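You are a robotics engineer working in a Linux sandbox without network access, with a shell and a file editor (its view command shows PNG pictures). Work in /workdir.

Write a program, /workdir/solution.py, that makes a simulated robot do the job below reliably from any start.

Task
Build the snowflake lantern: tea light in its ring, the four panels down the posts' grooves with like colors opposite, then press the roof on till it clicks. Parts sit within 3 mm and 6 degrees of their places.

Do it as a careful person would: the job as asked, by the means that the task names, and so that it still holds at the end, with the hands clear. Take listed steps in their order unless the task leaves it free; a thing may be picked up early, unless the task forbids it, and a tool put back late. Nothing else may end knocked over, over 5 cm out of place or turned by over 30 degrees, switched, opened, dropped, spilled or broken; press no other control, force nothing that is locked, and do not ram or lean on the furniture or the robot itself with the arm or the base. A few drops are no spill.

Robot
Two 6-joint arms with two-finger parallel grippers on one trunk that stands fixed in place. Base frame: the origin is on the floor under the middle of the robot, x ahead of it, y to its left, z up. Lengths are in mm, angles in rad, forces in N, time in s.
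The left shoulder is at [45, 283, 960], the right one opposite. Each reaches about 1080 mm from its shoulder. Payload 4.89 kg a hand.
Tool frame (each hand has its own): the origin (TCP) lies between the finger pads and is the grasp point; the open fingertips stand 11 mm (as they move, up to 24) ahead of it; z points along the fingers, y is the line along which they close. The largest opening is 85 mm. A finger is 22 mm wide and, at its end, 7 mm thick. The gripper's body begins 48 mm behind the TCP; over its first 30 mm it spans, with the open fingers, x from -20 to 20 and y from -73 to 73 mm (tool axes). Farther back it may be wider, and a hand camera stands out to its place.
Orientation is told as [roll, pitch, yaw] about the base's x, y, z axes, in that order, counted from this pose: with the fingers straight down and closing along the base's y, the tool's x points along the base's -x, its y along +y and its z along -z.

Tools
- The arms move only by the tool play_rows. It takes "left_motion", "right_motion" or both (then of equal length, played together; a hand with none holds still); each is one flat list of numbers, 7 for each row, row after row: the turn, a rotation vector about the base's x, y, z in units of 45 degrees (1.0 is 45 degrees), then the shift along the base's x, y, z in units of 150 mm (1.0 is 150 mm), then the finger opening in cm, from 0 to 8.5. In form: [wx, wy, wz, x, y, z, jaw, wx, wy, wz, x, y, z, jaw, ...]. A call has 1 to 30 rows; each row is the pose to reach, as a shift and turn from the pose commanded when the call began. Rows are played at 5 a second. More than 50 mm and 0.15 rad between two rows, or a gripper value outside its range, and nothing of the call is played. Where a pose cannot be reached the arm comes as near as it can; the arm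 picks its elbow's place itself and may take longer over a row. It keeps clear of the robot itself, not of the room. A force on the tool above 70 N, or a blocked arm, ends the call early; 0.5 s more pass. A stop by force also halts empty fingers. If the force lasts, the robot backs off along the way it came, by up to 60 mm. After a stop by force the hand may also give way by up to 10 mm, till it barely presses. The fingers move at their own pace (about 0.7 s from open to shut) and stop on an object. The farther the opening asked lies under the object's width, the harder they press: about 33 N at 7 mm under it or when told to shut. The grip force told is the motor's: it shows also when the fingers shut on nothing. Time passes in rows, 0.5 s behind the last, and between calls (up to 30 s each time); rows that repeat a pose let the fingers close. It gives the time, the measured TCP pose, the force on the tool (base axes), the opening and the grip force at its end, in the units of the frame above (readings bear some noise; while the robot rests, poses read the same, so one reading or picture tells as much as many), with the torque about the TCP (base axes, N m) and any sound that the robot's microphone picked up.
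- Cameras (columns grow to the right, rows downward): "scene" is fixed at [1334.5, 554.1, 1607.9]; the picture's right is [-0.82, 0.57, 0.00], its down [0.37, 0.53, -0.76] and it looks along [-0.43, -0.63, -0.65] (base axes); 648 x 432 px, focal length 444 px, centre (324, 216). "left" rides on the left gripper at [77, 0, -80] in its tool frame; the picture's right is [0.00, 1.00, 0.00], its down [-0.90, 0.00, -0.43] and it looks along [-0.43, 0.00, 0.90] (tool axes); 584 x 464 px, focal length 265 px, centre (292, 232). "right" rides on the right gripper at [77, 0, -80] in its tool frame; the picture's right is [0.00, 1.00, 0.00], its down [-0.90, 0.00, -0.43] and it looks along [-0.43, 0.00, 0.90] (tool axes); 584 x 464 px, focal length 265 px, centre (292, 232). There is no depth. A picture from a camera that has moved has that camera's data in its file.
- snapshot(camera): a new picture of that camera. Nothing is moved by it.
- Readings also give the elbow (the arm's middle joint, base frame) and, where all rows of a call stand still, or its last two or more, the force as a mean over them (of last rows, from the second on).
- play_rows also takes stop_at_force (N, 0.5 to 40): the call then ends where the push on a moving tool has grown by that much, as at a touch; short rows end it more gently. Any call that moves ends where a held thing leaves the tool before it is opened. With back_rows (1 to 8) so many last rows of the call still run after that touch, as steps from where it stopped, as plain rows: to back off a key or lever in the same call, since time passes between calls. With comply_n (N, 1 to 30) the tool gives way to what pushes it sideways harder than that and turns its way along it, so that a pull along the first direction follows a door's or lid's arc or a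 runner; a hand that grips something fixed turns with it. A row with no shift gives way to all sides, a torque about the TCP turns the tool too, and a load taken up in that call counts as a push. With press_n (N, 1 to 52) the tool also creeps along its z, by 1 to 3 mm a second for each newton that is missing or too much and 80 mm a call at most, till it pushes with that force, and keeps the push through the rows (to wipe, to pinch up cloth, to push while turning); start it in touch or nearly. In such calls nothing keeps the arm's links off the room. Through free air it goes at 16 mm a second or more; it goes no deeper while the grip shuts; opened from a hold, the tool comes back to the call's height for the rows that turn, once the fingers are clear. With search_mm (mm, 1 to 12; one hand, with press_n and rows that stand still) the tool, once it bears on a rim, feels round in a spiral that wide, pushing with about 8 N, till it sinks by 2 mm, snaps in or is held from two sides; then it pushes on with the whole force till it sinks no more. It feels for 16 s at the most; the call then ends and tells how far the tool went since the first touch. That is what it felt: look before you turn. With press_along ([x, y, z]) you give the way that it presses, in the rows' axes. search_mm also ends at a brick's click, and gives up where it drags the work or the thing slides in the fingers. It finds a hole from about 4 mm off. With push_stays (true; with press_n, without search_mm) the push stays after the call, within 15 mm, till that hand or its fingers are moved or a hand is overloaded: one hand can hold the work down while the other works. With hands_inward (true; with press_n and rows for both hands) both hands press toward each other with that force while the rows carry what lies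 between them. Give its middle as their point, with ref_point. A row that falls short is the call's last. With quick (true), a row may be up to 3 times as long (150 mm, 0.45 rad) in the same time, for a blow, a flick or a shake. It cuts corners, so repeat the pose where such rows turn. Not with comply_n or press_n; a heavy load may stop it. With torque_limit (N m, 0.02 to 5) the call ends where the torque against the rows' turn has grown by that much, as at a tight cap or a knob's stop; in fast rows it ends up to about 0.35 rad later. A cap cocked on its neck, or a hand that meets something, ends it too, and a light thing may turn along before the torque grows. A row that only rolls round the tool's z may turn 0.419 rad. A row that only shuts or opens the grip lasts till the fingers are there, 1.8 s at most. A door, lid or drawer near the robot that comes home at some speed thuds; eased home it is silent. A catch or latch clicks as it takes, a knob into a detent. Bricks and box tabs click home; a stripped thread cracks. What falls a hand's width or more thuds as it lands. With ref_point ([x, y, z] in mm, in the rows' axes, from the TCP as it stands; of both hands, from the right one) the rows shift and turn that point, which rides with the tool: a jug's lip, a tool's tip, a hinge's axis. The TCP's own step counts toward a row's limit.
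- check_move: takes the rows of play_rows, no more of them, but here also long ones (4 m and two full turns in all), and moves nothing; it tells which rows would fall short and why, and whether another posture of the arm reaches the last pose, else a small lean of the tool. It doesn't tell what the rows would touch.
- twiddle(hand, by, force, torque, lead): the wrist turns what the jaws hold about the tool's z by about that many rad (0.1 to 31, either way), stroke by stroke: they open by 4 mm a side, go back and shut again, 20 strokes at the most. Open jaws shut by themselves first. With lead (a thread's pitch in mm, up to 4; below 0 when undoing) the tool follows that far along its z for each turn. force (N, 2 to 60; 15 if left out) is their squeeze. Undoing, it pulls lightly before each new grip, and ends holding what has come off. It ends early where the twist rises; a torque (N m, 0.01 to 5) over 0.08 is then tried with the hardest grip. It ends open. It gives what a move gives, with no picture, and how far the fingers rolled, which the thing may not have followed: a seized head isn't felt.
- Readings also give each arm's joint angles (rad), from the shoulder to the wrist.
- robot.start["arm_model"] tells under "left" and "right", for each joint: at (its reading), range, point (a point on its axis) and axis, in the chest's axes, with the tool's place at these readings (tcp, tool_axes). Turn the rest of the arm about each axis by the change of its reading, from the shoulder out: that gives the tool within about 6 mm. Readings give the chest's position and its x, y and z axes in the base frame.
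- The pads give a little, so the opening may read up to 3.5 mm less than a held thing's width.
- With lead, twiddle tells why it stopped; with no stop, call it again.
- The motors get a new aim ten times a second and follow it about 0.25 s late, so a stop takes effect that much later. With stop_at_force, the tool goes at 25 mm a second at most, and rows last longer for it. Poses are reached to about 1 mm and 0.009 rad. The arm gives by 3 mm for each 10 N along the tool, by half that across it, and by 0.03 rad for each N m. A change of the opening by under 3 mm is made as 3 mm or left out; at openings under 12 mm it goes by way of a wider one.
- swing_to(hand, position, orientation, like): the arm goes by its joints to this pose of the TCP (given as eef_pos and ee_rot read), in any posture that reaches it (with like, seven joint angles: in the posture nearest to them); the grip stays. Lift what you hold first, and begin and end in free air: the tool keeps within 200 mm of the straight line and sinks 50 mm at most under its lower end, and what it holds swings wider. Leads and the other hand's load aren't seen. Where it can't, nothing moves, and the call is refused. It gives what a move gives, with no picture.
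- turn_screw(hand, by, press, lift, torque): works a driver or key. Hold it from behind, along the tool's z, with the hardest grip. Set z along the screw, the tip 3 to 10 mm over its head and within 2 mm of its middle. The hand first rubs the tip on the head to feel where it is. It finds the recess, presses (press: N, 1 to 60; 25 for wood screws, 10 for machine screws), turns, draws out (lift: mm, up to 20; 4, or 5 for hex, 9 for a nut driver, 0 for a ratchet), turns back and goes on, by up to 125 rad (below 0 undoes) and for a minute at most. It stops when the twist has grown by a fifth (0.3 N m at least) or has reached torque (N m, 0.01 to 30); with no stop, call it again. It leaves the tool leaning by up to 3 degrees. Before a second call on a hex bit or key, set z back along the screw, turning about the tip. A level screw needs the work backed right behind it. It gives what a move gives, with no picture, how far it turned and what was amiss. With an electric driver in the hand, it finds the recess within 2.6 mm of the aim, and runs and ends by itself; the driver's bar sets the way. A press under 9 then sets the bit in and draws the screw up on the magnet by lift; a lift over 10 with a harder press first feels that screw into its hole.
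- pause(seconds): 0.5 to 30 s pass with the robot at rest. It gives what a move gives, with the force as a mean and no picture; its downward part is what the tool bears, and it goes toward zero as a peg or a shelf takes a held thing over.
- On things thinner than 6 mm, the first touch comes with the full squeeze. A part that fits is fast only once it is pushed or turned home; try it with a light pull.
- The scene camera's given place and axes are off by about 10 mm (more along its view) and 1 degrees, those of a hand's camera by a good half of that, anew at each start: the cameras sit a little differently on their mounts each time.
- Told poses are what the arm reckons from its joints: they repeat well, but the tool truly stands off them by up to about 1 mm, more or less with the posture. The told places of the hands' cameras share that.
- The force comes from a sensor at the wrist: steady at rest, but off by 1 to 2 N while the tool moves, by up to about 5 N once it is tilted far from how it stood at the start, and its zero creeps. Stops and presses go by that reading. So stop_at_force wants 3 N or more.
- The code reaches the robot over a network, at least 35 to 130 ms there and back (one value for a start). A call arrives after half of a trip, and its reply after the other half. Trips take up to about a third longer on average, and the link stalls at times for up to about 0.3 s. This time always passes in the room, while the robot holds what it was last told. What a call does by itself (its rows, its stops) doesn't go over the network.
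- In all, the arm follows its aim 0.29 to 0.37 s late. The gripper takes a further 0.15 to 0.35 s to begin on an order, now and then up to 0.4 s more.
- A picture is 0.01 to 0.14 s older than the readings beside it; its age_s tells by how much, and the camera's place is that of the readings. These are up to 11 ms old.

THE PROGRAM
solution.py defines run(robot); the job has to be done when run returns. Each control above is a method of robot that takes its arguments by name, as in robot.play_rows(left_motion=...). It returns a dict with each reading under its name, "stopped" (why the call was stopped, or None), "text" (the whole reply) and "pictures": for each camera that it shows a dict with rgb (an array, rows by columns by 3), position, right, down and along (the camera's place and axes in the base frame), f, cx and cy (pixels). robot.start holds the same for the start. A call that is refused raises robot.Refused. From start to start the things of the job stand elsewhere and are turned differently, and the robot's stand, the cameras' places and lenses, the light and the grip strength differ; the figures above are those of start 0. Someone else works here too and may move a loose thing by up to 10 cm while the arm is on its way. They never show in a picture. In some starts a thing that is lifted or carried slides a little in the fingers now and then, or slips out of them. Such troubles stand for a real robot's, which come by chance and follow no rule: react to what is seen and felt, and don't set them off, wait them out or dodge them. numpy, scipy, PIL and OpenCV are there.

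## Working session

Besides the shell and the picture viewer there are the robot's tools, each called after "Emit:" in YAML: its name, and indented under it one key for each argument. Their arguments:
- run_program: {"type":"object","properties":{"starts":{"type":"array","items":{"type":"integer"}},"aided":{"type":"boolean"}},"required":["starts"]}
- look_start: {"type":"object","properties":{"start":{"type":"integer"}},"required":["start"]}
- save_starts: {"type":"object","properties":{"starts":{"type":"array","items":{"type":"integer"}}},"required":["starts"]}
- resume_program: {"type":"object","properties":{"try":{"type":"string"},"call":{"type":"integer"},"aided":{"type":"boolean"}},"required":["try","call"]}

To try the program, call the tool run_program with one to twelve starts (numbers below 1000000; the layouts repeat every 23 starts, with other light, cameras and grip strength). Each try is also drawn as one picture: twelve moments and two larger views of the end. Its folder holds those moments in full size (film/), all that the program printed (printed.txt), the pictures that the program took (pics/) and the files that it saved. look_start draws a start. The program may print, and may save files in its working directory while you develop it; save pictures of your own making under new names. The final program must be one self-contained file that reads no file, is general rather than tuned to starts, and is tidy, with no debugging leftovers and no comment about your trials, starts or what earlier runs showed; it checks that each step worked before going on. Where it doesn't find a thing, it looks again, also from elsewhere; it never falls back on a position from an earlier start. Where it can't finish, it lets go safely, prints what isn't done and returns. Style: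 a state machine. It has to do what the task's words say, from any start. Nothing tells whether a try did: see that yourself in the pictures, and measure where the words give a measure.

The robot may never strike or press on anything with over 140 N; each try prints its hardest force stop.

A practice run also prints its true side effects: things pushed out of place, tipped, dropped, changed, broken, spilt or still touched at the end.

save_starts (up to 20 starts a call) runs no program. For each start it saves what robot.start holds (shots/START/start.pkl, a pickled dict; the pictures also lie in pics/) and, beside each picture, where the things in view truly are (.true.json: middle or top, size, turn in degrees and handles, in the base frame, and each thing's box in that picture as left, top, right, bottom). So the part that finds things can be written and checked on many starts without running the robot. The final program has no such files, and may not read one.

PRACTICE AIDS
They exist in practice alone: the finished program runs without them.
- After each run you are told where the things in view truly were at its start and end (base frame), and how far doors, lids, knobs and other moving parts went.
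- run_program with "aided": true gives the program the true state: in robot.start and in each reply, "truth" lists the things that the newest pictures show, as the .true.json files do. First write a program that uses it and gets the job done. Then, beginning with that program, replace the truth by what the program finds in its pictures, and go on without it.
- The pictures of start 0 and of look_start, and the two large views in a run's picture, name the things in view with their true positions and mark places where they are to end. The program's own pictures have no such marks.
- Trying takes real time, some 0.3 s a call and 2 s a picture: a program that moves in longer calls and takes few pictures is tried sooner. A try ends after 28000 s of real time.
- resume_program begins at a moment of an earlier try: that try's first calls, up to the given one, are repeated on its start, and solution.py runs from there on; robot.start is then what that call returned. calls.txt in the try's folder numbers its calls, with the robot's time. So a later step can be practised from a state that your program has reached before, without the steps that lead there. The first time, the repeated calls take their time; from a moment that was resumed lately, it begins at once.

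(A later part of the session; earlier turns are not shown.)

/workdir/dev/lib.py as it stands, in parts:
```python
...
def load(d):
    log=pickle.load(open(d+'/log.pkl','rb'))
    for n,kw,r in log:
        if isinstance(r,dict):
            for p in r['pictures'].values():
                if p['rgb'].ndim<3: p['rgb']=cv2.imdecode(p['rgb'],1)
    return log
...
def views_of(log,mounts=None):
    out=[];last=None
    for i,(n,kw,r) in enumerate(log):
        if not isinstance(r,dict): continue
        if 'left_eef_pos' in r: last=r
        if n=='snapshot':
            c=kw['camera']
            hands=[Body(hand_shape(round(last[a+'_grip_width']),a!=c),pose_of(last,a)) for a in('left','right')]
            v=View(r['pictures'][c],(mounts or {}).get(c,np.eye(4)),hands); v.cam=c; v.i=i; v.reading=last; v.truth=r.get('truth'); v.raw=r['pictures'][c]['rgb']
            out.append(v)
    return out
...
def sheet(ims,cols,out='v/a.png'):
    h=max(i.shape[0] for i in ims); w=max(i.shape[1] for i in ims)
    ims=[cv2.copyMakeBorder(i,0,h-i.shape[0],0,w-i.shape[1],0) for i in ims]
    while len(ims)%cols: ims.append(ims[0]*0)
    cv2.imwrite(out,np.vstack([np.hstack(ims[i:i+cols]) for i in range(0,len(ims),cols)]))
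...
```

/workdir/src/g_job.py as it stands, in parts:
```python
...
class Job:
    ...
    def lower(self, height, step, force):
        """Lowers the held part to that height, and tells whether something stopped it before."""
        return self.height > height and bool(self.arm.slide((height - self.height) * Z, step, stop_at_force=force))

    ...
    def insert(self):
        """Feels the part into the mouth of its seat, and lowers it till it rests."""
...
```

Emit:
run_program:
  starts: [101,102,103,104,105,106,107,108,109,110,111,112]

```text
start 101: the program ran to its end; ended at 296 s after 154 calls; force stops 0; side effects: none; picture: runs/012_start101/film.png
truly, at the start (base frame, mm): battery tea light middle [732.0, -21.0, 823.0], turned -21.0 degrees; red lantern panel middle [794.0, 72.0, 856.0], turned -90.0 degrees; green lantern panel middle [882.0, 72.0, 856.0], turned -90.0 degrees; red lantern panel middle [882.0, -36.0, 856.0], turned -90.0 degrees; green lantern panel middle [794.0, -36.0, 856.0], turned -90.0 degrees; lantern roof middle [866.0, -440.0, 836.0], turned -14.0 degrees; lantern base middle [838.0, -150.0, 862.0], turned -90.0 degrees; lantern project board middle [838.0, -150.0, 812.0], turned -90.0 degrees
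truly, at the end (base frame, mm): battery tea light middle [839.0, -150.0, 838.0], turned -22.0 degrees; red lantern panel middle [794.0, 72.0, 856.0], turned -90.0 degrees; green lantern panel middle [881.0, 71.0, 856.0], turned -90.0 degrees; red lantern panel middle [879.0, -150.0, 868.0], turned -90.0 degrees; green lantern panel middle [838.0, -191.0, 868.0], turned 0.0 degrees; lantern roof middle [866.0, -440.0, 836.0], turned -14.0 degrees
Not built in: panel, panel, roof
t=296 calls=155 {'find': 4, 'approach': 7, 'back_off': 1, 'lost': 4, 'put_down': 0}

start 102: the program ran to its end; ended at 347 s after 188 calls; force stops 0; side effects: none; picture: runs/012_start102/film.png
truly, at the start (base frame, mm): battery tea light middle [680.0, 47.0, 823.0], turned 176.0 degrees; red lantern panel middle [744.0, 172.0, 856.0], turned -90.0 degrees; green lantern panel middle [832.0, 172.0, 856.0], turned -90.0 degrees; red lantern panel middle [832.0, 64.0, 856.0], turned -90.0 degrees; green lantern panel middle [744.0, 64.0, 856.0], turned -90.0 degrees; lantern roof middle [733.0, -267.0, 837.0], turned -102.0 degrees; lantern base middle [788.0, -50.0, 862.0], turned -90.0 degrees; lantern project board middle [788.0, -50.0, 812.0], turned -90.0 degrees
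truly, at the end (base frame, mm): red lantern panel middle [829.0, -50.0, 868.0], turned -90.0 degrees; green lantern panel middle [788.0, -9.0, 868.0], turned 0.0 degrees; red lantern panel middle [747.0, -50.0, 868.0], turned -90.0 degrees; green lantern panel middle [788.0, -91.0, 868.0], turned 0.0 degrees; lantern roof middle [788.0, -50.0, 938.0], turned -90.0 degrees
The lantern is built.
t=347 calls=189 {'find': 0, 'approach': 6, 'back_off': 0, 'lost': 0, 'put_down': 0}

start 103: the program ran to its end; ended at 360 s after 188 calls; force stops 0; side effects: none; picture: runs/012_start103/film.png
truly, at the start (base frame, mm): battery tea light middle [926.0, 109.0, 826.0], turned 70.0 degrees; red lantern panel middle [794.0, 272.0, 856.0], turned -90.0 degrees; green lantern panel middle [882.0, 272.0, 856.0], turned -90.0 degrees; red lantern panel middle [882.0, 164.0, 856.0], turned -90.0 degrees; green lantern panel middle [794.0, 164.0, 856.0], turned -90.0 degrees; lantern roof middle [866.0, -100.0, 837.0], turned 93.0 degrees
truly, at the end (base frame, mm): green lantern panel middle [838.0, 91.0, 868.0], turned 0.0 degrees; red lantern panel middle [796.0, 49.0, 868.0], turned 90.0 degrees; green lantern panel middle [837.0, 9.0, 868.0], turned 0.0 degrees; lantern roof middle [837.0, 50.0, 938.0], turned 90.0 degrees
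The lantern is built.
t=360 calls=189 {'find': 0, 'approach': 6, 'back_off': 0, 'lost': 0, 'put_down': 0}

start 104: the program ran to its end; ended at 323 s after 177 calls; force stops 0; side effects: none; picture: runs/012_start104/film.png
truly, at the start (base frame, mm): battery tea light middle [861.0, -210.0, 826.0], turned -49.0 degrees; red lantern panel middle [744.0, 122.0, 856.0], turned -90.0 degrees; green lantern panel middle [832.0, 122.0, 856.0], turned -90.0 degrees; red lantern panel middle [832.0, 14.0, 856.0], turned -90.0 degrees; green lantern panel middle [744.0, 14.0, 856.0], turned -90.0 degrees; lantern roof middle [776.0, -393.0, 836.0], turned 135.0 degrees; lantern base middle [788.0, -100.0, 862.0], turned -90.0 degrees
truly, at the end (base frame, mm): red lantern panel middle [788.0, -141.0, 868.0], turned -180.0 degrees; green lantern panel middle [747.0, -100.0, 868.0], turned -90.0 degrees; red lantern panel middle [788.0, -59.0, 868.0], turned 0.0 degrees; lantern roof middle [788.0, -100.0, 938.0], turned -180.0 degrees
The lantern is built.
t=323 calls=178 {'find': 0, 'approach': 6, 'back_off': 0, 'lost': 0, 'put_down': 0}

start 105: the program ran to its end; ended at 359 s after 190 calls; force stops 0; side effects: none; picture: runs/012_start105/film.png
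truly, at the start (base frame, mm): battery tea light middle [913.0, -275.0, 826.0], turned 21.0 degrees; red lantern panel middle [794.0, 122.0, 856.0], turned -90.0 degrees; green lantern panel middle [882.0, 122.0, 856.0], turned -90.0 degrees; red lantern panel middle [882.0, 14.0, 856.0], turned -90.0 degrees; green lantern panel middle [794.0, 14.0, 856.0], turned -90.0 degrees; lantern roof middle [805.0, -387.0, 837.0], turned -88.0 degrees; lantern base middle [838.0, -100.0, 862.0], turned -90.0 degrees; lantern project board middle [838.0, -100.0, 812.0], turned -90.0 degrees
truly, at the end (base frame, mm): red lantern panel middle [797.0, -100.0, 868.0], turned 90.0 degrees; green lantern panel middle [838.0, -59.0, 868.0], turned 0.0 degrees; green lantern panel middle [838.0, -141.0, 868.0], turned 0.0 degrees; lantern roof middle [838.0, -100.0, 938.0], turned -90.0 degrees
The lantern is built.
t=359 calls=191 {'find': 0, 'approach': 8, 'back_off': 0, 'lost': 0, 'put_down': 0}

start 106: the program ran to its end; ended at 316 s after 174 calls; force stops 0; side effects: none; picture: runs/012_start106/film.png
truly, at the start (base frame, mm): battery tea light middle [731.0, -257.0, 823.0], turned 92.0 degrees; red lantern panel middle [794.0, 72.0, 856.0], turned -90.0 degrees; green lantern panel middle [882.0, 72.0, 856.0], turned -90.0 degrees; red lantern panel middle [882.0, -36.0, 856.0], turned -90.0 degrees; green lantern panel middle [794.0, -36.0, 856.0], turned -90.0 degrees; lantern roof middle [917.0, -349.0, 837.0], turned 48.0 degrees; lantern base middle [838.0, -150.0, 862.0], turned -90.0 degrees
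truly, at the end (base frame, mm): red lantern panel middle [797.0, -150.0, 868.0], turned -90.0 degrees; green lantern panel middle [838.0, -109.0, 868.0], turned 0.0 degrees; green lantern panel middle [838.0, -191.0, 868.0], turned 0.0 degrees; lantern roof middle [838.0, -150.0, 938.0], turned 90.0 degrees
The lantern is built.
t=316 calls=175 {'find': 0, 'approach': 6, 'back_off': 0, 'lost': 0, 'put_down': 0}

start 107: the program ran to its end; ended at 365 s after 215 calls; force stops 0; side effects: none; picture: runs/012_start107/film.png
truly, at the start (base frame, mm): battery tea light middle [722.0, -112.0, 821.0], turned 37.0 degrees; red lantern panel middle [794.0, 222.0, 856.0], turned -90.0 degrees; green lantern panel middle [882.0, 222.0, 856.0], turned -90.0 degrees; red lantern panel middle [882.0, 114.0, 856.0], turned -90.0 degrees; green lantern panel middle [794.0, 114.0, 856.0], turned -90.0 degrees; lantern roof middle [899.0, -205.0, 837.0], turned -125.0 degrees
truly, at the end (base frame, mm): red lantern panel middle [878.0, 0.0, 868.0], turned -90.0 degrees; green lantern panel middle [838.0, 41.0, 868.0], turned 0.0 degrees; red lantern panel middle [797.0, -1.0, 868.0], turned 90.0 degrees; green lantern panel middle [838.0, -41.0, 868.0], turned -180.0 degrees; lantern roof middle [838.0, 0.0, 938.0], turned -89.0 degrees
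The lantern is built.
t=365 calls=216 {'find': 0, 'approach': 6, 'back_off': 0, 'lost': 0, 'put_down': 0}

start 108: the program ran to its end; ended at 350 s after 194 calls; force stops 0; side effects: none; picture: runs/012_start108/film.png
truly, at the start (base frame, mm): battery tea light middle [830.0, 113.0, 826.0], turned 131.0 degrees; red lantern panel middle [694.0, 272.0, 856.0], turned -90.0 degrees; green lantern panel middle [782.0, 272.0, 856.0], turned -90.0 degrees; red lantern panel middle [782.0, 164.0, 856.0], turned -90.0 degrees; green lantern panel middle [694.0, 164.0, 856.0], turned -90.0 degrees; lantern roof middle [830.0, -127.0, 837.0], turned 24.0 degrees; lantern base middle [738.0, 50.0, 862.0], turned -90.0 degrees; lantern project board middle [738.0, 50.0, 812.0], turned -90.0 degrees
truly, at the end (base frame, mm): green lantern panel middle [738.0, 8.0, 868.0], turned -3.0 degrees; red lantern panel middle [700.0, 50.0, 868.0], turned -93.0 degrees; green lantern panel middle [743.0, 89.0, 868.0], turned -3.0 degrees; lantern roof middle [741.0, 48.0, 938.0], turned -2.0 degrees
The lantern is built.
t=350 calls=195 {'find': 0, 'approach': 7, 'back_off': 0, 'lost': 0, 'put_down': 0}

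start 109: the program ran to its end; ended at 319 s after 170 calls; force stops 0; side effects: none; picture: runs/012_start109/film.png
truly, at the start (base frame, mm): battery tea light middle [800.0, -253.0, 826.0], turned 81.0 degrees; red lantern panel middle [694.0, 72.0, 856.0], turned -90.0 degrees; green lantern panel middle [782.0, 72.0, 856.0], turned -90.0 degrees; red lantern panel middle [782.0, -36.0, 856.0], turned -90.0 degrees; green lantern panel middle [694.0, -36.0, 856.0], turned -90.0 degrees; lantern roof middle [679.0, -328.0, 837.0], turned 37.0 degrees; lantern base middle [738.0, -150.0, 862.0], turned -90.0 degrees; lantern project board middle [738.0, -150.0, 812.0], turned -90.0 degrees
truly, at the end (base frame, mm): red lantern panel middle [698.0, -150.0, 868.0], turned 90.0 degrees; green lantern panel middle [739.0, -191.0, 868.0], turned 0.0 degrees; green lantern panel middle [738.0, -109.0, 868.0], turned 0.0 degrees; lantern roof middle [738.0, -150.0, 938.0], turned 0.0 degrees; lantern base middle [738.0, -150.0, 862.0], turned -90.0 degrees
The lantern is built.
t=319 calls=171 {'find': 0, 'approach': 6, 'back_off': 0, 'lost': 0, 'put_down': 0}

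start 110: the program ran to its end; ended at 67 s after 25 calls; force stops 0; side effects: none; picture: runs/012_start110/film.png
truly, at the start (base frame, mm): battery tea light middle [837.0, 30.0, 826.0], turned 116.0 degrees; red lantern panel middle [794.0, 122.0, 856.0], turned -90.0 degrees; green lantern panel middle [882.0, 122.0, 856.0], turned -90.0 degrees; red lantern panel middle [882.0, 14.0, 856.0], turned -90.0 degrees; green lantern panel middle [794.0, 14.0, 856.0], turned -90.0 degrees; lantern roof middle [893.0, -329.0, 837.0], turned 148.0 degrees
truly, at the end (base frame, mm): battery tea light middle [837.0, 30.0, 826.0], turned 116.0 degrees; red lantern panel middle [794.0, 122.0, 856.0], turned -90.0 degrees; green lantern panel middle [882.0, 122.0, 856.0], turned -90.0 degrees; red lantern panel middle [882.0, 14.0, 856.0], turned -90.0 degrees; green lantern panel middle [794.0, 14.0, 856.0], turned -90.0 degrees; lantern roof middle [893.0, -329.0, 837.0], turned 148.0 degrees
No hand can take the tea light where it lies.
Not built in: tea light, panel, panel, panel, panel, roof
t=67 calls=26 {'find': 1, 'approach': 2, 'back_off': 0, 'lost': 0, 'put_down': 0}

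start 111: the program ran to its end; ended at 360 s after 208 calls; force stops 0; side effects: none; picture: runs/012_start111/film.png
truly, at the start (base frame, mm): battery tea light middle [724.0, -108.0, 822.0], turned -48.0 degrees; red lantern panel middle [794.0, 172.0, 856.0], turned -90.0 degrees; green lantern panel middle [882.0, 172.0, 856.0], turned -90.0 degrees; red lantern panel middle [882.0, 64.0, 856.0], turned -90.0 degrees; green lantern panel middle [794.0, 64.0, 856.0], turned -90.0 degrees; lantern roof middle [830.0, -313.0, 837.0], turned 132.0 degrees
truly, at the end (base frame, mm): red lantern panel middle [879.0, -50.0, 868.0], turned -90.0 degrees; green lantern panel middle [839.0, -9.0, 868.0], turned 0.0 degrees; red lantern panel middle [798.0, -49.0, 868.0], turned -90.0 degrees; green lantern panel middle [838.0, -91.0, 868.0], turned 0.0 degrees; lantern roof middle [838.0, -50.0, 938.0], turned 90.0 degrees
The lantern is built.
t=360 calls=209 {'find': 0, 'approach': 6, 'back_off': 0, 'lost': 0, 'put_down': 0}

start 112: the program ran to its end; ended at 172 s after 95 calls; force stops 0; side effects: none; picture: runs/012_start112/film.png
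truly, at the start (base frame, mm): battery tea light middle [770.0, -158.0, 826.0], turned 104.0 degrees; red lantern panel middle [794.0, 172.0, 856.0], turned -90.0 degrees; green lantern panel middle [882.0, 172.0, 856.0], turned -90.0 degrees; red lantern panel middle [882.0, 64.0, 856.0], turned -90.0 degrees; green lantern panel middle [794.0, 64.0, 856.0], turned -90.0 degrees; lantern roof middle [823.0, -316.0, 837.0], turned -147.0 degrees
truly, at the end (base frame, mm): battery tea light middle [835.0, -51.0, 838.0], turned 90.0 degrees; red lantern panel middle [790.0, 171.0, 856.0], turned -89.0 degrees; green lantern panel middle [878.0, 171.0, 856.0], turned -89.0 degrees; red lantern panel middle [879.0, 63.0, 856.0], turned -89.0 degrees; green lantern panel middle [791.0, 62.0, 856.0], turned -89.0 degrees; lantern roof middle [823.0, -317.0, 837.0], turned -146.0 degrees
Not built in: panel, panel, panel, panel, roof
t=172 calls=96 {'find': 1, 'approach': 3, 'back_off': 7, 'lost': 1, 'put_down': 0}
```

```bash
cd /workdir; cat > dev/tr.sh <<'E'
#!/bin/bash
# tr.sh run_start from to
grep -v "stopped in row" /workdir/runs/$1/trace.txt | awk -v a=$2 -v b=$3 '/^[A-Z_]+ #/{split($2,n,"#"); k=n[2]+0} k>=a&&k<=b' | cut -c1-${4:-170}
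E
chmod +x dev/tr.sh; dev/tr.sh 012_start101 88 160; echo; dev/tr.sh 012_start110 0 30
```

```text
INSERT #92 t=169 panel
   lower 100.0 True h=106.0 [ 0.2 -0.4  0.6]
BACK_OFF #93 t=172 panel
ALIGN #94 t=173 panel
      conf panel True ['1.00/31', '1.00/87']
   measure True hold-plan [-0.8 -1.  -3.7  0.  -0.5  0. ] base [ 837.9 -148.8    0.1]
INSERT #96 t=173 panel
   lower 100.0 False h=99.8 [ 0.  -0.9 -0.2]
   lower 17.0 False h=17.2 [ 0.1 -0.6  0.6]
   lower 7.0 True h=12.1 [ 0.6 -0.6  0.7]
RELEASE #99 t=185 panel
      conf panel True ['1.00/37', '0.92/24']
   seat True [ 0.  -0.3  0.3 -0.   0.3  0.2]
CHOOSE #104 t=193 panel
APPROACH #105 t=197 panel
      conf panel True ['1.00/44']
   plan left c2.8 lean25 final [ 0. 41.] (array([883.8,  73.6, 808.9]), 2)
GRASP #107 t=202 panel
   width 1.9 force [ 0.4 -1.9  0.7]
TRANSPORT #111 t=208 panel
   travel fell short left (np.float64(181.17615676106408), np.float64(87.78920845726651))
   eye [-435.8 -209.2  401. ] w 0.0
LOST #113 t=211 panel
CHOOSE #115 t=213 panel
FIND #116 t=218 panel
      conf panel True ['0.92/25']
   [('green', (array([797., -42., 818.]), 9))]
CHOOSE #118 t=221 panel
APPROACH #119 t=225 panel
      conf panel True ['0.74/47']
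   plan right c0.2 lean0 final [ 0. 41.] (array([794.9, -41.6, 817.7]), 8)
GRASP #121 t=229 panel
   width 0.0 force [-0.4 -0.4 -0.8]
LOST #125 t=235 panel
CHOOSE #127 t=238 panel
FIND #128 t=241 panel
      conf panel True ['0.83/24']
   [('green', (array([797., -37., 814.]), 9))]
CHOOSE #130 t=245 panel
APPROACH #131 t=249 panel
      conf panel True ['0.67/46']
   plan right c0.2 lean0 final [ 0. 41.] (array([795. , -37.4, 813.3]), 8)
GRASP #133 t=252 panel
   width 0.0 force [-0.1  0.3 -1. ]
LOST #137 t=259 panel
CHOOSE #139 t=262 panel
FIND #140 t=265 panel
      conf panel True ['0.69/45']
   [('green', (array([798., -36., 817.]), 8))]
CHOOSE #142 t=269 panel
APPROACH #143 t=273 panel
      conf panel True ['0.70/47']
   plan right c0.2 lean0 final [ 0. 41.] (array([795.2, -36.3, 816.4]), 6)
GRASP #145 t=276 panel
   width 0.0 force [-0.6 -0.4  0.2]
LOST #149 t=282 panel
CHOOSE #151 t=285 panel
FIND #152 t=289 panel
      conf panel True ['0.73/44']
   [('green', (array([798., -36., 810.]), 8))]
CHOOSE #154 t=293 panel
GIVE_UP #155 t=296 panel

SURVEY #1 t=0 
CALIBRATE #3 t=2 
   base [837.9 -99.9 809.6   0.    0.   -0.1] [array([ 1.9,  5. ,  1.1, -0.2,  0.6, -0. ]), array([ 0.8, -4. , -3. ,  0.2,  0.1,  0.3])] 8
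TAKE_STOCK #19 t=44 
      conf panel True ['0.62/64', '0.53/47', '0.87/38', '0.81/64']
      conf panel True ['0.86/64', '0.96/47', '0.88/64', '0.98/56']
      conf panel True ['0.45/64', '0.00/0', '0.00/0', '0.98/64']
      conf panel True ['0.64/64', '0.00/0', '1.00/8', '1.00/54']
      conf roof True ['0.89/132', '0.92/64', '0.88/125', '0.77/44']
      conf tea light False ['0.53/85', '0.00/0', '0.00/0', '0.00/0']
      conf tea light False ['0.26/53', '0.00/0', '0.00/0', '0.00/0']
      conf tea light False ['0.45/29', '0.00/0', '0.00/0', '0.00/0']
      conf tea light False ['0.43/35', '0.00/0', '0.00/0', '0.00/0']
      conf tea light False ['0.22/67', '0.78/9', '0.29/65', '0.12/66']
      conf tea light False ['0.25/63', '0.33/9', '0.23/69', '0.33/86']
      conf tea light False ['0.23/71', '0.00/16', '0.20/83', '0.34/70']
      conf tea light False ['0.31/45', '1.00/5', '0.24/46', '0.24/42']
      conf tea light True ['1.00/11', '0.00/0', '1.00/33', '0.86/35']
   [('tea light', (array([837.,  30., 810.]), 1)), ('green', (array([797.,  14., 810.]), 3)), ('red', (array([884.,  14., 809.]), 2)), ('red', (array([796., 121., 809.]),
CHOOSE #19 t=44 
APPROACH #20 t=50 tea light
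      conf tea light False ['1.00/23']
      conf tea light False ['0.00/0']
      conf tea light False ['1.00/19']
      conf tea light False ['0.00/0']
      conf tea light False ['0.67/3']
   plan right c1.5 lean0 final [0. 0.] None
CHOOSE #22 t=55 tea light
FIND #23 t=60 tea light
      conf tea light True ['1.00/64']
   [('tea light', (array([841.,  35., 802.]), 3))]
CHOOSE #25 t=64 tea light
APPROACH #26 t=67 tea light
GIVE_UP #26 t=67 tea light
```

```bash
cd /workdir && dev/tr.sh 012_start112 19 100
```

```text
TAKE_STOCK #19 t=44 
      conf panel True ['0.92/64', '0.71/52', '0.90/40', '0.84/64']
      conf panel True ['0.89/64', '0.87/53', '0.98/64', '0.98/56']
      conf panel True ['1.00/64', '0.00/0', '0.00/0', '1.00/64']
      conf panel True ['1.00/64', '0.00/0', '1.00/11', '1.00/62']
      conf roof True ['0.89/133', '0.92/77', '0.97/116', '1.00/6']
      conf tea light True ['1.00/91', '0.00/0', '0.96/90', '1.00/33']
   [('tea light', (array([ 770., -159.,  809.]), 0)), ('green', (array([796.,  63., 809.]), 2)), ('red', (array([885.,  64., 809.]), 2)), ('red', (array([797., 171., 808.
CHOOSE #19 t=44 
APPROACH #20 t=50 tea light
      conf tea light True ['0.98/87']
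   plan right c0.3 lean0 final [0. 0.] (array([ 770. , -158.6,  810. ]), 0)
GRASP #22 t=54 tea light
   width 36.4 force [-0.2  0.   0.1]
TRANSPORT #26 t=61 tea light
   eye [  1.1 266.5 157.8] w 36.4
ALIGN #29 t=70 tea light
      conf tea light True ['0.97/59', '0.86/50']
   measure True hold-plan [ 0.8 -0.5 -0.4 -0.9 -0.1  0.3] base [838.4 -50.6  -0.1]
   steer True #36 off 0.38 [ 0.1 -0.4 10.1  0.1 -0.3  0.1]
      conf tea light True ['0.97/58', '0.88/48']
   measure True hold-plan [ 0.9 -0.1 -0.9 -0.8 -0.2  0.3] base [838.4 -50.7  -0. ]
INSERT #38 t=78 tea light
   lower 11.0 False h=11.9 [-0.8 -0.5  2.6]
   lower 7.0 True h=11.9 [-0.3 -0.4  0.8]
RELEASE #40 t=83 tea light
      conf tea light True ['0.75/88', '0.93/88']
   seat True [ 0.3  0.1 -0.  -0.5 -0.3  0.1]
CHOOSE #45 t=91 tea light
APPROACH #46 t=95 panel
      conf panel True ['1.00/44']
   plan right c3.6 lean30 final [41. -0.] (array([796.4, 171.2, 808.4]), 2)
GRASP #48 t=100 panel
   width 2.0 force [-1.6 -0.5 -1.2]
TRANSPORT #52 t=106 panel
   travel fell short right (np.float64(231.40513344752227), np.float64(2.039973037461585))
   eye [-435.9  409.9  401. ] w 0.0
LOST #54 t=109 panel
CHOOSE #56 t=112 panel
FIND #57 t=116 panel
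      conf panel True ['0.71/68']
   [('red', (array([789., 155., 824.]), 5))]
CHOOSE #59 t=120 panel
APPROACH #60 t=124 panel
      conf panel True ['0.69/32']
   plan right c3.6 lean30 final [41. -0.] (array([789.4, 155.4, 824.1]), 5)
GRASP #62 t=129 panel
   width 2.8 force [ 2.6  0.  -1.5]
TRANSPORT #66 t=135 panel
   eye [-197.5   -0.8  182.8] w 2.0
ALIGN #69 t=144 panel
      conf panel False ['0.86/29', '0.24/85']
      conf panel False ['0.96/24', '0.38/86']
   measure False hold-plan [ 0.  -0.2 -0.4 -0.2  0.1  0.2] base [836.7 -51.5   0.7]
BACK_OFF #71 t=144 panel
ALIGN #72 t=146 panel
      conf panel False ['0.93/30', '0.24/85']
      conf panel False ['1.00/29', '0.28/87']
   measure False hold-plan [ 0.  -0.2 -0.4 -0.2  0.1  0.2] base [834.7 -51.8   0.7]
BACK_OFF #74 t=146 panel
ALIGN #75 t=147 panel
      conf panel False ['0.90/30', '0.26/85']
      conf panel False ['1.00/30', '0.23/87']
   measure False hold-plan [ 0.  -0.2 -0.4 -0.2  0.1  0.2] base [834.5 -51.8   0.7]
BACK_OFF #77 t=147 panel
ALIGN #78 t=148 panel
      conf panel False ['0.93/30', '0.26/85']
      conf panel False ['1.00/30', '0.23/87']
   measure False hold-plan [ 0.  -0.2 -0.4 -0.2  0.1  0.2] base [834.5 -51.8   0.7]
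BACK_OFF #80 t=148 panel
ALIGN #81 t=150 panel
      conf panel False ['0.93/30', '0.26/85']
      conf panel False ['1.00/30', '0.24/87']
   measure False hold-plan [ 0.  -0.2 -0.4 -0.2  0.1  0.2] base [834.5 -51.8   0.7]
BACK_OFF #83 t=150 panel
ALIGN #84 t=151 panel
      conf panel False ['0.93/30', '0.25/85']
      conf panel False ['1.00/30', '0.26/87']
   measure False hold-plan [ 0.  -0.2 -0.4 -0.2  0.1  0.2] base [834.5 -51.8   0.7]
BACK_OFF #86 t=151 panel
ALIGN #87 t=152 panel
      conf panel False ['0.90/30', '0.25/85']
      conf panel False ['1.00/30', '0.24/87']
   measure False hold-plan [ 0.  -0.2 -0.4 -0.2  0.1  0.2] base [834.5 -51.8   0.7]
BACK_OFF #89 t=152 panel
GIVE_UP #89 t=152 panel
   lower 11.8 True h=30.3 [-1.7 -0.1 -0.6]
```

```bash
cd /workdir && cat > dev/pics.py <<'E'
import sys; sys.path.insert(0,'dev')
from lib import *
d='runs/'+sys.argv[1]; log=load(d); ids=[int(a) for a in sys.argv[2:]]
ims=[]
for i,(n,kw,r) in enumerate(log):
    if n=='snapshot' and i in ids:
        im=r['pictures'][kw['camera']]['rgb'][...,::-1].copy(); cv2.putText(im,'%d %s'%(i,kw['camera']),(3,14),0,0.5,(0,255,255),1); ims.append(im)
sheet(ims,min(3,len(ims)))
E
python3 - <<'E'
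import pickle
for d,ids in(('012_start101',(110,111,112,113)),('012_start112',(51,52,53,54))):
    log=pickle.load(open('runs/'+d+'/log.pkl','rb'))
    for i in ids:
        r=log[i][2]; a='left' if 'left_motion' in log[i][1] else 'right'
        print(d,i,len(log[i][1][a+'_motion'])//7,r['t'],r[a+'_eef_pos'],r[a+'_grip_width'],r[a+'_grip_force'],r[a+'_force'],r['stopped'],r.get('heard'))
E
python3 dev/pics.py 012_start101 106 116 120 128 132 152; cp v/a.png v/b.png;  python3 dev/pics.py 012_start112 47 57 61 69 70 72
```

```text
012_start101 110 1 207.7 [880.7, 73.2, 894.9] 1.9 24.2 [0.4, -1.9, 0.7] None None
012_start101 111 4 209.2 [880.5, 73.0, 918.7] 1.9 24.2 [-0.7, -1.5, -0.6] None None
012_start101 112 20 210.6 [879.6, 68.5, 1022.1] 0.0 23.7 [-0.6, -1.1, -0.7] stopped in row 4 (left hand): the held thing left the tool; the commanded pose is now the measured one None
012_start101 113 1 211.9 [879.5, 68.1, 1022.6] 23.9 0.1 [-0.7, -1.8, -0.2] None None
012_start112 51 1 106.2 [793.6, 171.3, 894.7] 2.0 26.4 [-1.6, -0.5, -1.2] None None
012_start112 52 5 108.0 [793.6, 171.2, 918.7] 2.0 27.0 [-2.0, -0.5, -1.8] None None
012_start112 53 12 109.4 [795.7, 165.0, 1021.2] 0.0 25.0 [-1.2, -0.4, -1.5] stopped in row 4 (right hand): the held thing left the tool; the commanded pose is now the measured one None
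012_start112 54 1 110.7 [796.0, 165.0, 1020.8] 24.0 0.1 [-1.5, -0.4, -1.5] None None
```

View /workdir/v/b.png

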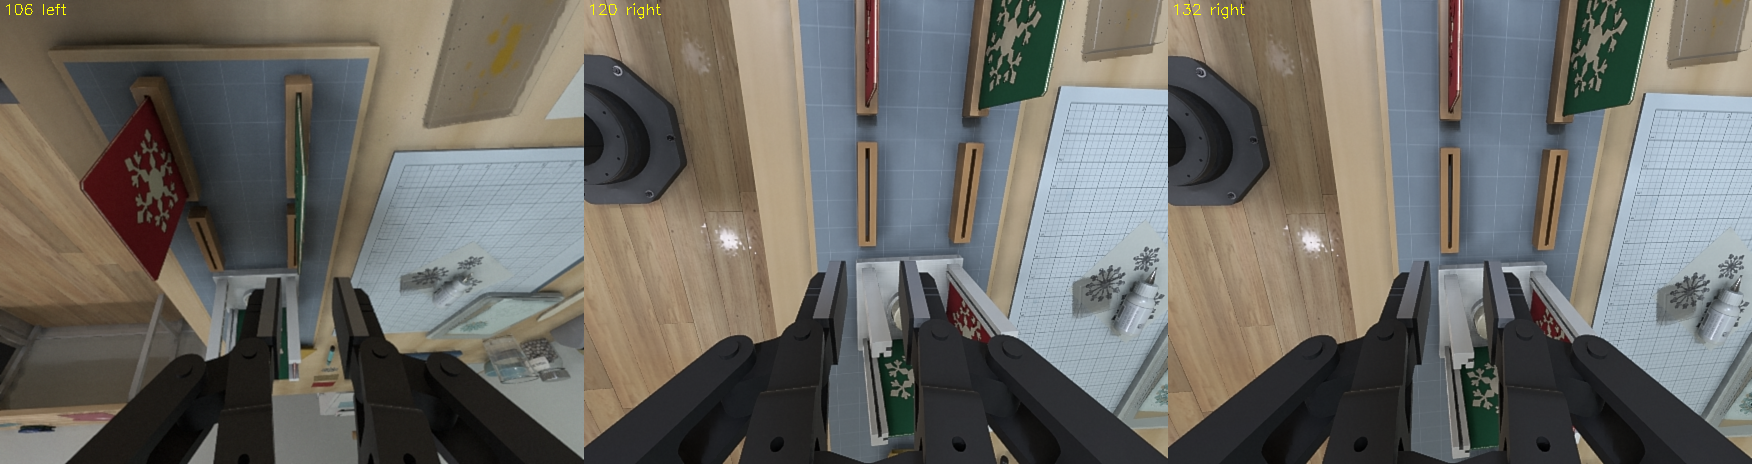

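View /workdir/v/a.png

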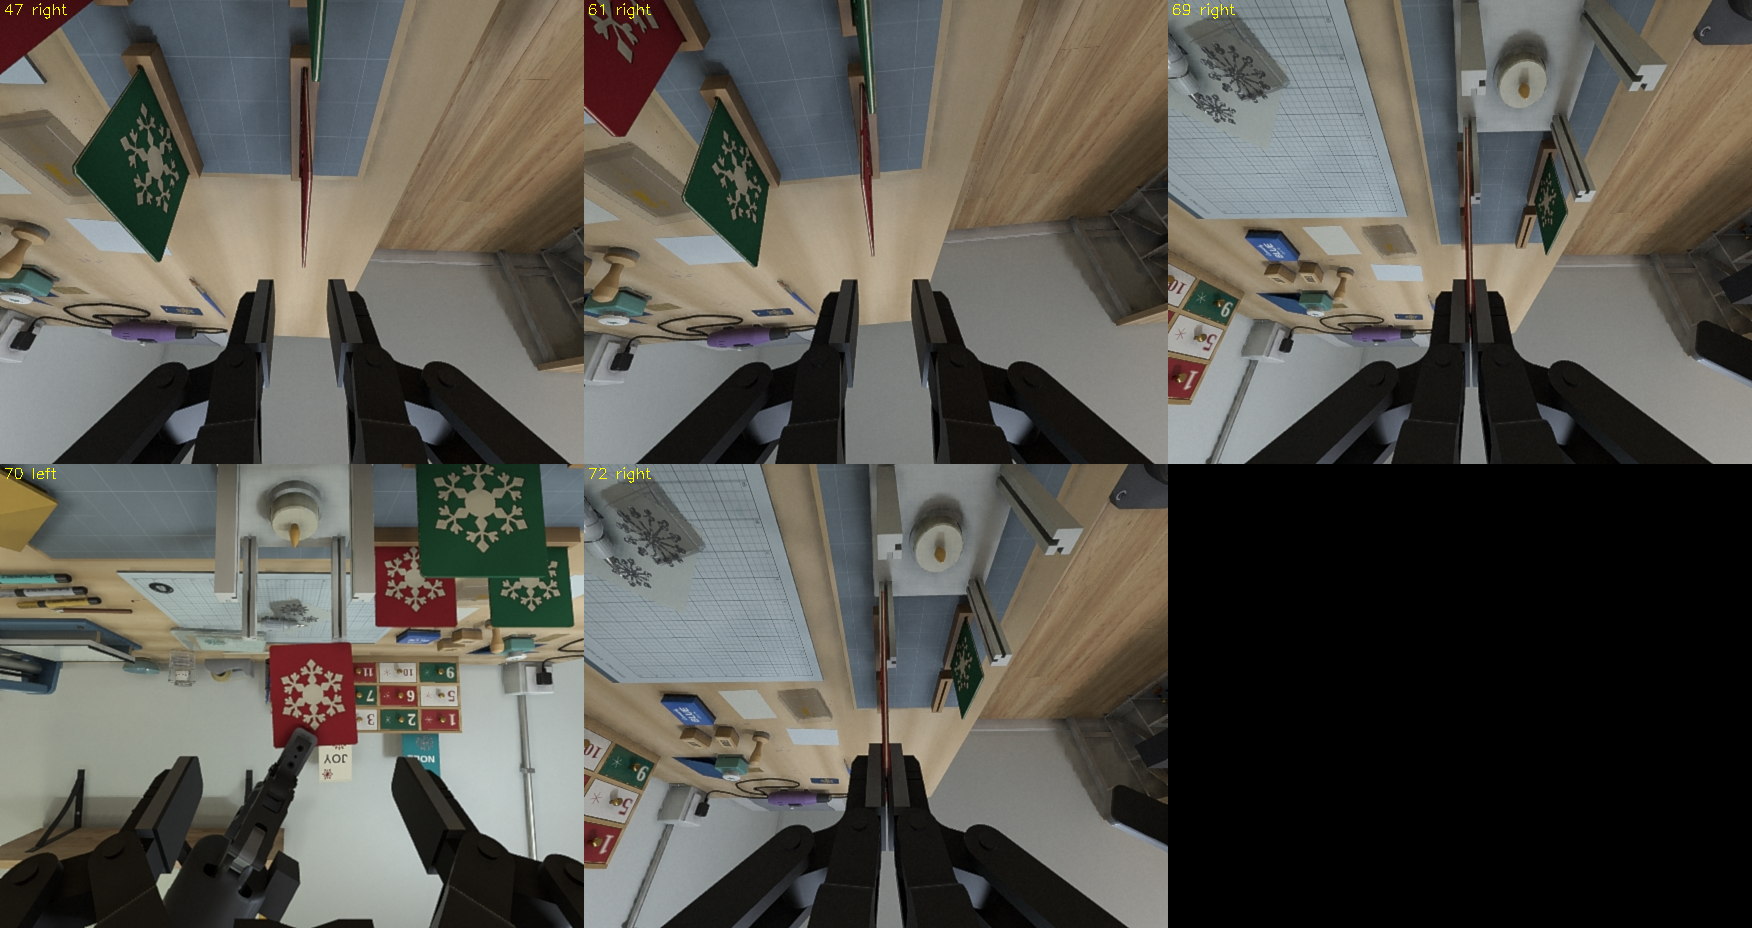

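```bash
cd /workdir && cat > dev/stats.py <<'E'
import sys,re,glob,numpy as np
for d in sorted(glob.glob('runs/%s_*'%sys.argv[1]),key=lambda d:int(d.split('start')[1])):
    out=[];state='';first=None;b0=None
    for l in open(d+'/trace.txt'):
        m=re.match(r'([A-Z_]+) #(\d+) t=(\d+) ?(.*)',l)
        if m:
            state,k,part=m[1],m[2],m[4][:1]
            if state in('BACK_OFF','LOST','FIND','PUT_DOWN','GIVE_UP'): out.append('%s%s#%s'%(state.lower(),part.upper(),k))
        m=re.match(r'\s+measure (\w+) hold-plan \[(.*?)\] base \[(.*?)\]',l)
        if m:
            h=np.array(m[2].split(),float); b=np.array(m[3].split(),float)
            if b0 is None: b0=b
            if m[1]=='False': out.append('nomeas#'+k)
            elif np.abs(h[:3]).max()>3.5 or np.abs(h[3:]).max()>2.5:
                if first!=k: out.append('%s#%s%s'%(part,k,h.round().astype(int).tolist()))
                first=k
        if 'seat False' in l: out.append('unseated#'+k)
        if 'left the tool' in l: out.append('SLIP')
    print(d[5:],'base moved',None if b0 is None else (b-b0).round(1),' '.join(out)[:330])
E
python3 dev/stats.py 011; python3 dev/stats.py 012; dev/tr.sh 012_start108 19 200 | grep -v conf | grep -B3 -A3 "measure" | grep -v "eye\|width\|^--" | head -70
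```

```text
011_start0 base moved [-7.4  1.   1.5] unseated#153 p#168[-5, 0, -1, 0, 0, 0] unseated#177 p#192[-4, 0, -1, 0, 0, 0] unseated#209 p#224[-4, 0, -1, 0, 0, 0] unseated#233 p#248[-4, 1, -1, 0, 0, 0]
011_start3 base moved [ 0.1  0.3 -0.1] put_downT#28
011_start17 base moved [-0.3 -0.1  0.1] 
011_start22 base moved [-1.3 -0.4 -0.1] put_downT#28
012_start101 base moved [0.2 0.  0.1] p#79[-1, -1, -4, 0, -1, 0] back_offP#93 p#94[-1, -1, -4, 0, 0, 0] SLIP lostP#113 findP#116 lostP#125 findP#128 lostP#137 findP#140 lostP#149 findP#152 give_upP#155
012_start102 base moved [ 0.   0.  -0.4] 
012_start103 base moved [-1.3 -1.  -0.2] 
012_start104 base moved [-0.2  0.3  0.2] 
012_start105 base moved [-0.1 -0.4  0.2] 
012_start106 base moved [-0.4  0.1  0.1] 
012_start107 base moved [-0.7 -0.1  0.1] p#60[-5, 0, -3, 0, 3, 0] r#179[1, 1, -1, -1, 0, 4]
012_start108 base moved [ 0.6 -0.8  0. ] p#52[4, 0, -4, 0, 0, 0] p#110[6, -2, -3, 0, 0, 0]
012_start109 base moved [-0.6 -0.3  0.2] 
012_start110 base moved None findT#23 give_upT#26
012_start111 base moved [-0.2 -0.1  0.3] 
012_start112 base moved [-3.9 -1.2  0.8] SLIP lostP#54 findP#57 nomeas#69 back_offP#71 nomeas#72 back_offP#74 nomeas#75 back_offP#77 nomeas#78 back_offP#80 nomeas#81 back_offP#83 nomeas#84 back_offP#86 nomeas#87 back_offP#89 give_upP#89
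TRANSPORT #26 t=69 tea light
ALIGN #29 t=77 tea light
   measure True hold-plan [-0.3  0.4 -0.5 -0.1  0.5  0.1] base [738.4  50.2   0.1]
   steer True #33 off 0.24 [-0.2  0.2  9.9 -0.1  0.1  0.1]
   measure True hold-plan [-0.7  0.2 -0.5 -0.4  1.5  0.1] base [738.1  50.    0.1]
INSERT #35 t=81 tea light
   lower 11.0 False h=12.3 [-0.1 -0.1  3.2]
   lower 7.0 True h=12.3 [ 0.2 -0.4  1.9]
TRANSPORT #49 t=108 panel
ALIGN #52 t=119 panel
   measure True hold-plan [ 3.5  0.1 -3.1 -0.   0.5 -0. ] base [738.   49.4   0. ]
   steer True #56 off 0.27 [-0.2 -0.2 99.3 -0.   0.1 -0.1]
   measure True hold-plan [ 4.  -0.2 -3.8 -0.   0.4 -0.1] base [737.9  49.2   0. ]
INSERT #58 t=122 panel
   lower 100.0 False h=99.6 [0.  0.1 0.3]
   lower 17.0 False h=17.0 [-0.2  0.   0.4]
TRANSPORT #73 t=154 panel
ALIGN #76 t=164 panel
   measure True hold-plan [-1.1  0.   0.3  0.   0.2  0. ] base [738.5  49.8  -0. ]
   steer True #87 off 0.41 [-0.1 -0.3 99.3 -0.1  0.1 -0.2]
   measure True hold-plan [-1.2  0.1  0.5  0.   0.3 -0. ] base [738.3  49.7  -0. ]
INSERT #89 t=173 panel
   lower 100.0 False h=99.7 [-0.2 -0.1  0.7]
   lower 17.0 False h=17.2 [ 0.  -0.1  0.4]
TRANSPORT #107 t=214 panel
ALIGN #110 t=224 panel
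   measure True hold-plan [ 6.  -2.1 -3.  -0.   0.3 -0. ] base [738.6  50.9  -0.2]
   steer True #115 off 0.28 [ 0.3  0.  99.  -0.3 -0.  -0. ]
   measure True hold-plan [ 6.2 -0.8 11.2 -0.   0.2 -0.1] base [738.6  50.8  -0.2]
   steer True #125 off 0.47 [ 0.5 -0.3 99.3 -0.  -0.3  0. ]
   measure True hold-plan [ 6.1 -0.7 17.9 -0.   0.   0. ] base [738.5  50.8  -0.2]
   steer True #131 off 0.35 [-0.4 -0.  98.9 -0.3  0.3  0. ]
   measure True hold-plan [ 6.1 -0.6 19.4  0.   0.1  0. ] base [738.7  50.8  -0.2]
INSERT #133 t=239 panel
   lower 100.0 False h=100.3 [ 0.1 -0.1  0.5]
   lower 17.0 False h=16.7 [0.  0.1 0.7]
TRANSPORT #148 t=272 panel
ALIGN #151 t=280 panel
   measure True hold-plan [ 0.7 -0.6  0.3 -0.1 -0.6  0.1] base [738.6  50.3  -0.1]
   steer True #155 off 0.28 [ 0.  -0.2 99.   0.  -0.   0.1]
   measure True hold-plan [ 0.8 -0.2  0.5 -0.  -0.6  0.1] base [738.5  50.4  -0. ]
INSERT #157 t=282 panel
   lower 100.0 False h=100.4 [0.1 0.  0.7]
   lower 17.0 False h=17.0 [ 0.2 -0.1  0.6]
TRANSPORT #172 t=313 roof
ALIGN #175 t=322 roof
   measure True hold-plan [ 0.   0.1 -0.1  0.6  0.5  0. ] base [739.2  49.3  -0. ]
   steer True #185 off 0.46 [-0.3  0.1 10.8 -0.   0.4  0.2]
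   measure True hold-plan [ 0.2  0.  -0.   0.4  0.5  0.2] base [739.   49.4   0.1]
INSERT #187 t=330 roof
   lower 100.0 True h=102.1 [-0.5 -0.5  0.4]
PRESS #188 t=334 roof
```

```bash
cd /workdir && dev/tr.sh 012_start108 19 19 260;  dev/tr.sh 012_start108 95 110;  dev/tr.sh 012_start108 186 200; dev/tr.sh 012_start105 19 200 | grep -A3 APPROACH | grep -v "^--\|GRASP" | head -30; python3 - <<'E'
import pickle
log=pickle.load(open('runs/012_start108/log.pkl','rb'))
for i in range(184,191):
    n,kw,r=log[i]
    if n!='play_rows': continue
    a='left' if 'left_motion' in kw else 'right'
    print(i,len(kw[a+'_motion'])//7,r['t'],r[a+'_eef_pos'],r[a+'_ee_rot'],r[a+'_grip_width'],r[a+'_grip_force'],r[a+'_force'],r[a+'_wrist_torque'],r.get('heard'))
E
```

```text
TAKE_STOCK #19 t=52 
      conf panel True ['0.89/64', '0.49/51', '0.61/64', '0.91/11']
      conf panel True ['1.00/64', '0.98/50', '0.82/34', '0.95/59']
      conf panel True ['0.97/66', '0.00/0', '0.80/45', '0.00/0']
      conf panel True ['1.00/64', '0.00/0', '0.45/44', '0.00/0']
      conf roof True ['0.90/134', '0.83/84', '1.00/15', '0.83/133']
      conf tea light False ['0.51/59', '0.00/0', '0.00/0', '0.00/0']
      conf tea light False ['0.60/47', '0.00/0', '0.00/0', '0.00/0']
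      conf tea light False ['0.40/58', '0.00/0', '0.00/0', '0.00/0']
      conf tea light False ['0.29/62', '0.00/0', '0.00/0', '0.00/0']
      conf tea light True ['0.89/55', '0.84/19', '0.88/89', '0.86/79']
   [('tea light', (array([831., 113., 809.]), 0)), ('green', (array([697., 163., 809.]), 2)), ('red', (array([785., 163., 809.]), 2)), ('red', (array([695., 268., 812.]), 2)), ('green', (array([787., 273., 809.]), 3)), ('roof', (array([ 831., -128.,  809.]), 0
CHOOSE #19 t=52 
CHOOSE #97 t=193 panel
APPROACH #98 t=196 panel
      conf panel False ['0.36/44']
      conf panel False ['0.25/12']
      conf panel False ['0.46/54']
      conf panel True ['1.00/38']
   plan left c0.2 lean0 final [ -0. -41.] (array([786.5, 264.6, 784.3]), 0)
CHOOSE #100 t=200 panel
APPROACH #101 t=204 panel
      conf panel True ['1.00/38']
   plan left c2.2 lean0 final [ -0. -41.] (array([784.9, 264.6, 784.3]), 0)
GRASP #103 t=208 panel
   width 1.9 force [-1.4  0.   0.9]
TRANSPORT #107 t=214 panel
   eye [   0.1 -279.8  183.1] w 1.9
ALIGN #110 t=224 panel
      conf panel False ['0.83/30', '0.41/88']
      conf panel True ['0.76/34', '0.70/88']
   measure True hold-plan [ 6.  -2.1 -3.  -0.   0.3 -0. ] base [738.6  50.9  -0.2]
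   steer True #115 off 0.28 [ 0.3  0.  99.  -0.3 -0.  -0. ]
      conf panel False ['0.50/34', '0.56/88']
      conf panel True ['0.61/33', '0.76/85']
   measure True hold-plan [ 6.2 -0.8 11.2 -0.   0.2 -0.1] base [738.6  50.8  -0.2]
   steer True #125 off 0.47 [ 0.5 -0.3 99.3 -0.  -0.3  0. ]
      conf panel True ['0.73/33', '0.57/84']
   measure True hold-plan [ 6.1 -0.7 17.9 -0.   0.   0. ] base [738.5  50.8  -0.2]
   steer True #131 off 0.35 [-0.4 -0.  98.9 -0.3  0.3  0. ]
      conf panel True ['0.91/33', '0.57/83']
   measure True hold-plan [ 6.1 -0.6 19.4  0.   0.1  0. ] base [738.7  50.8  -0.2]
INSERT #187 t=330 roof
   lower 100.0 True h=102.1 [-0.5 -0.5  0.4]
PRESS #188 t=334 roof
     [call 188] None | snap
RELEASE #189 t=338 roof
      conf roof True ['0.81/88', '0.85/109']
   seat True [ 0.3 -0.3  0.2 -0.1 -0.   0.1]
CHOOSE #194 t=346 roof
FINISH #195 t=350 roof
APPROACH #20 t=50 tea light
      conf tea light False ['0.31/83']
      conf tea light True ['0.99/86']
   plan right c0.3 lean0 final [0. 0.] (array([ 900.4, -261.6,  809.3]), 1)
APPROACH #23 t=59 tea light
      conf tea light False ['0.20/87']
      conf tea light True ['0.99/83']
   plan right c0.3 lean0 final [0. 0.] (array([ 865.4, -221.2,  809.9]), 0)
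APPROACH #26 t=67 tea light
      conf tea light True ['0.97/89']
   plan right c0.2 lean0 final [0. 0.] (array([ 865.1, -220.9,  810.1]), 0)
APPROACH #52 t=110 panel
      conf panel True ['1.00/36']
   plan right c3.0 lean25 final [41. -0.] (array([884.2,  13.7, 809.7]), 2)
APPROACH #77 t=157 panel
      conf panel True ['1.00/44']
   plan right c0.2 lean0 final [ -0. -41.] (array([795.8,  13.6, 809.9]), 2)
APPROACH #101 t=205 panel
      conf panel True ['0.98/44']
   plan left c2.2 lean20 final [ 0. 41.] (array([884.7, 122.5, 809.6]), 2)
APPROACH #128 t=256 panel
      conf panel True ['1.00/44']
   plan right c1.5 lean10 final [-41.   0.] (array([795.8, 122.7, 809.8]), 2)
APPROACH #156 t=308 roof
      conf roof True ['0.91/122']
   plan right c0.0 lean0 final [0. 0.] (array([ 804.6, -382.7,  808.6]), 9)
184 1 330.3 [738.7, 50.0, 983.7] [-0.009, -0.005, -0.26] 16.1 25.9 [-0.5, -0.2, -1.0] [0.01, -0.07, 0.0] None
187 15 334.5 [738.9, 50.1, 974.2] [-0.009, -0.009, -0.26] 16.1 25.2 [-0.5, -0.5, 0.4] [0.08, -0.09, 0.0] None
188 12 337.6 [738.5, 50.1, 971.3] [-0.003, -0.018, -0.26] 16.1 26.0 [-2.7, -2.0, 25.8] [-0.04, 0.02, -0.03] snap
189 1 340.0 [738.6, 50.1, 971.4] [-0.003, -0.016, -0.26] 36.8 0.1 [0.0, -0.1, 0.2] [0.01, 0.0, 0.0] None
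190 2 341.1 [738.7, 49.9, 968.4] [-0.01, -0.007, -0.26] 36.8 0.0 [-0.1, -0.6, 0.1] [0.09, -0.01, 0.0] None
```

```bash
cd /workdir && python3 - <<'E'
import pickle,numpy as np
np.set_printoptions(precision=1,suppress=True)
for d in('012_start108','012_start102'):
  log=pickle.load(open('runs/'+d+'/log.pkl','rb'))
  k=[i for i,l in enumerate(log) if 'press_n' in l[1]][0]
  for i in range(k,len(log)):
    n,kw,r=log[i]
    if n!='play_rows': continue
    a='left' if 'left_motion' in kw else 'right'
    rows=np.array(kw[a+'_motion']).reshape(-1,7)
    print(i,a,len(rows),(rows[:3,3:6]*150).ravel(),r[a+'_eef_pos'],r[a+'_force'])
  print(log[k][2]['text'][-700:]); print([x for x in log[k][2] if not x.startswith(('left','right'))])
E
```

```text
188 right 12 [0. 0. 0. 0. 0. 0. 0. 0. 0.] [738.5, 50.1, 971.3] [-2.7, -2.0, 25.8]
189 right 1 [0. 0. 0.] [738.6, 50.1, 971.4] [0.0, -0.1, 0.2]
190 right 2 [ 0.1 -0.  11.8  0.1 -0.  11.8] [738.7, 49.9, 968.4] [-0.1, -0.6, 0.1]
193 left 18 [ -0.3  -0.1   0.1 -16.4  11.1   7.1 -32.5  22.3  14.1] [479.6, 359.7, 1129.7] [0.5, -0.6, 0.1]
194 right 18 [ -0.1   0.1  -0.1 -16.3 -25.5  10.  -32.4 -51.1  20.1] [479.8, -359.8, 1130.0] [-0.2, 0.1, -0.3]
rque: [0.35, 0.32, -0.59]
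left_grip_width: 84.8
left_grip_force: 0.1
left_joint angles: [-0.155, 0.524, 0.0, 1.478, 1.744, 0.543, -1.873]
left_elbow: [271.1, 445.9, 1328.0]
right_eef_pos: [738.5, 50.1, 971.3]
right_ee_rot: [-0.003, -0.018, -0.26]
right_force: [-2.7, -2.0, 25.8]
right_mean force: [-2.27, -1.96, 22.9]
right_wrist_torque: [-0.04, 0.02, -0.03]
right_grip_width: 16.1
right_grip_force: 26.0
right_joint angles: [0.447, 0.859, 0.0, 0.778, 1.648, 1.585, 0.707]
right_elbow: [347.2, -275.1, 1237.7]
right joints allow a turn about the tool's z of: [2.269, -3.665]
chest position: [-0.5, -0.1, 959.9]
chest axes: [[1.0, 0.0, 0.0007], [0.0, 1.0, 0.0001], [-0.0007, -0.0001, 1.0]]
heard: snap
['stopped', 'text', 't', 'chest position', 'chest axes', 'heard', 'pictures']
182 right 12 [0. 0. 0. 0. 0. 0. 0. 0. 0.] [787.8, -50.9, 969.5] [-1.4, -0.2, 26.9]
183 right 1 [0. 0. 0.] [787.8, -51.0, 969.5] [-0.2, -0.5, 0.1]
184 right 2 [ 0.  -0.1 12.2  0.  -0.1 12.2] [787.5, -51.8, 966.7] [0.1, -0.4, -0.2]
187 left 18 [ -0.3  -0.5  -0.1 -19.5  17.    7.  -38.7  34.5  14. ] [480.3, 359.7, 1130.1] [0.0, -0.1, 0.0]
188 right 14 [ -0.2   0.8  -0.4 -25.8 -25.   13.2 -51.4 -50.7  26.9] [480.1, -359.4, 1129.5] [0.4, -0.2, -0.7]
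torque: [0.26, 0.34, -0.6]
left_grip_width: 85.1
left_grip_force: 0.1
left_joint angles: [-0.005, 0.675, 0.0, 1.295, 1.96, 0.518, -1.581]
left_elbow: [325.9, 414.9, 1292.0]
right_eef_pos: [787.8, -50.9, 969.5]
right_ee_rot: [-0.005, -0.015, -0.005]
right_force: [-1.4, -0.2, 26.9]
right_mean force: [-2.08, -1.52, 22.79]
right_wrist_torque: [0.13, 0.01, 0.01]
right_grip_width: 15.7
right_grip_force: 32.2
right_joint angles: [0.307, 0.827, 0.0, 0.84, 1.679, 1.581, 0.312]
right_elbow: [356.2, -319.1, 1248.1]
right joints allow a turn about the tool's z of: [2.618, -3.316]
chest position: [-0.5, -0.2, 960.0]
chest axes: [[1.0, 0.0, 0.0007], [0.0, 1.0, -0.0001], [-0.0007, 0.0001, 1.0]]
heard: snap
['stopped', 'text', 't', 'chest position', 'chest axes', 'heard', 'pictures']
```

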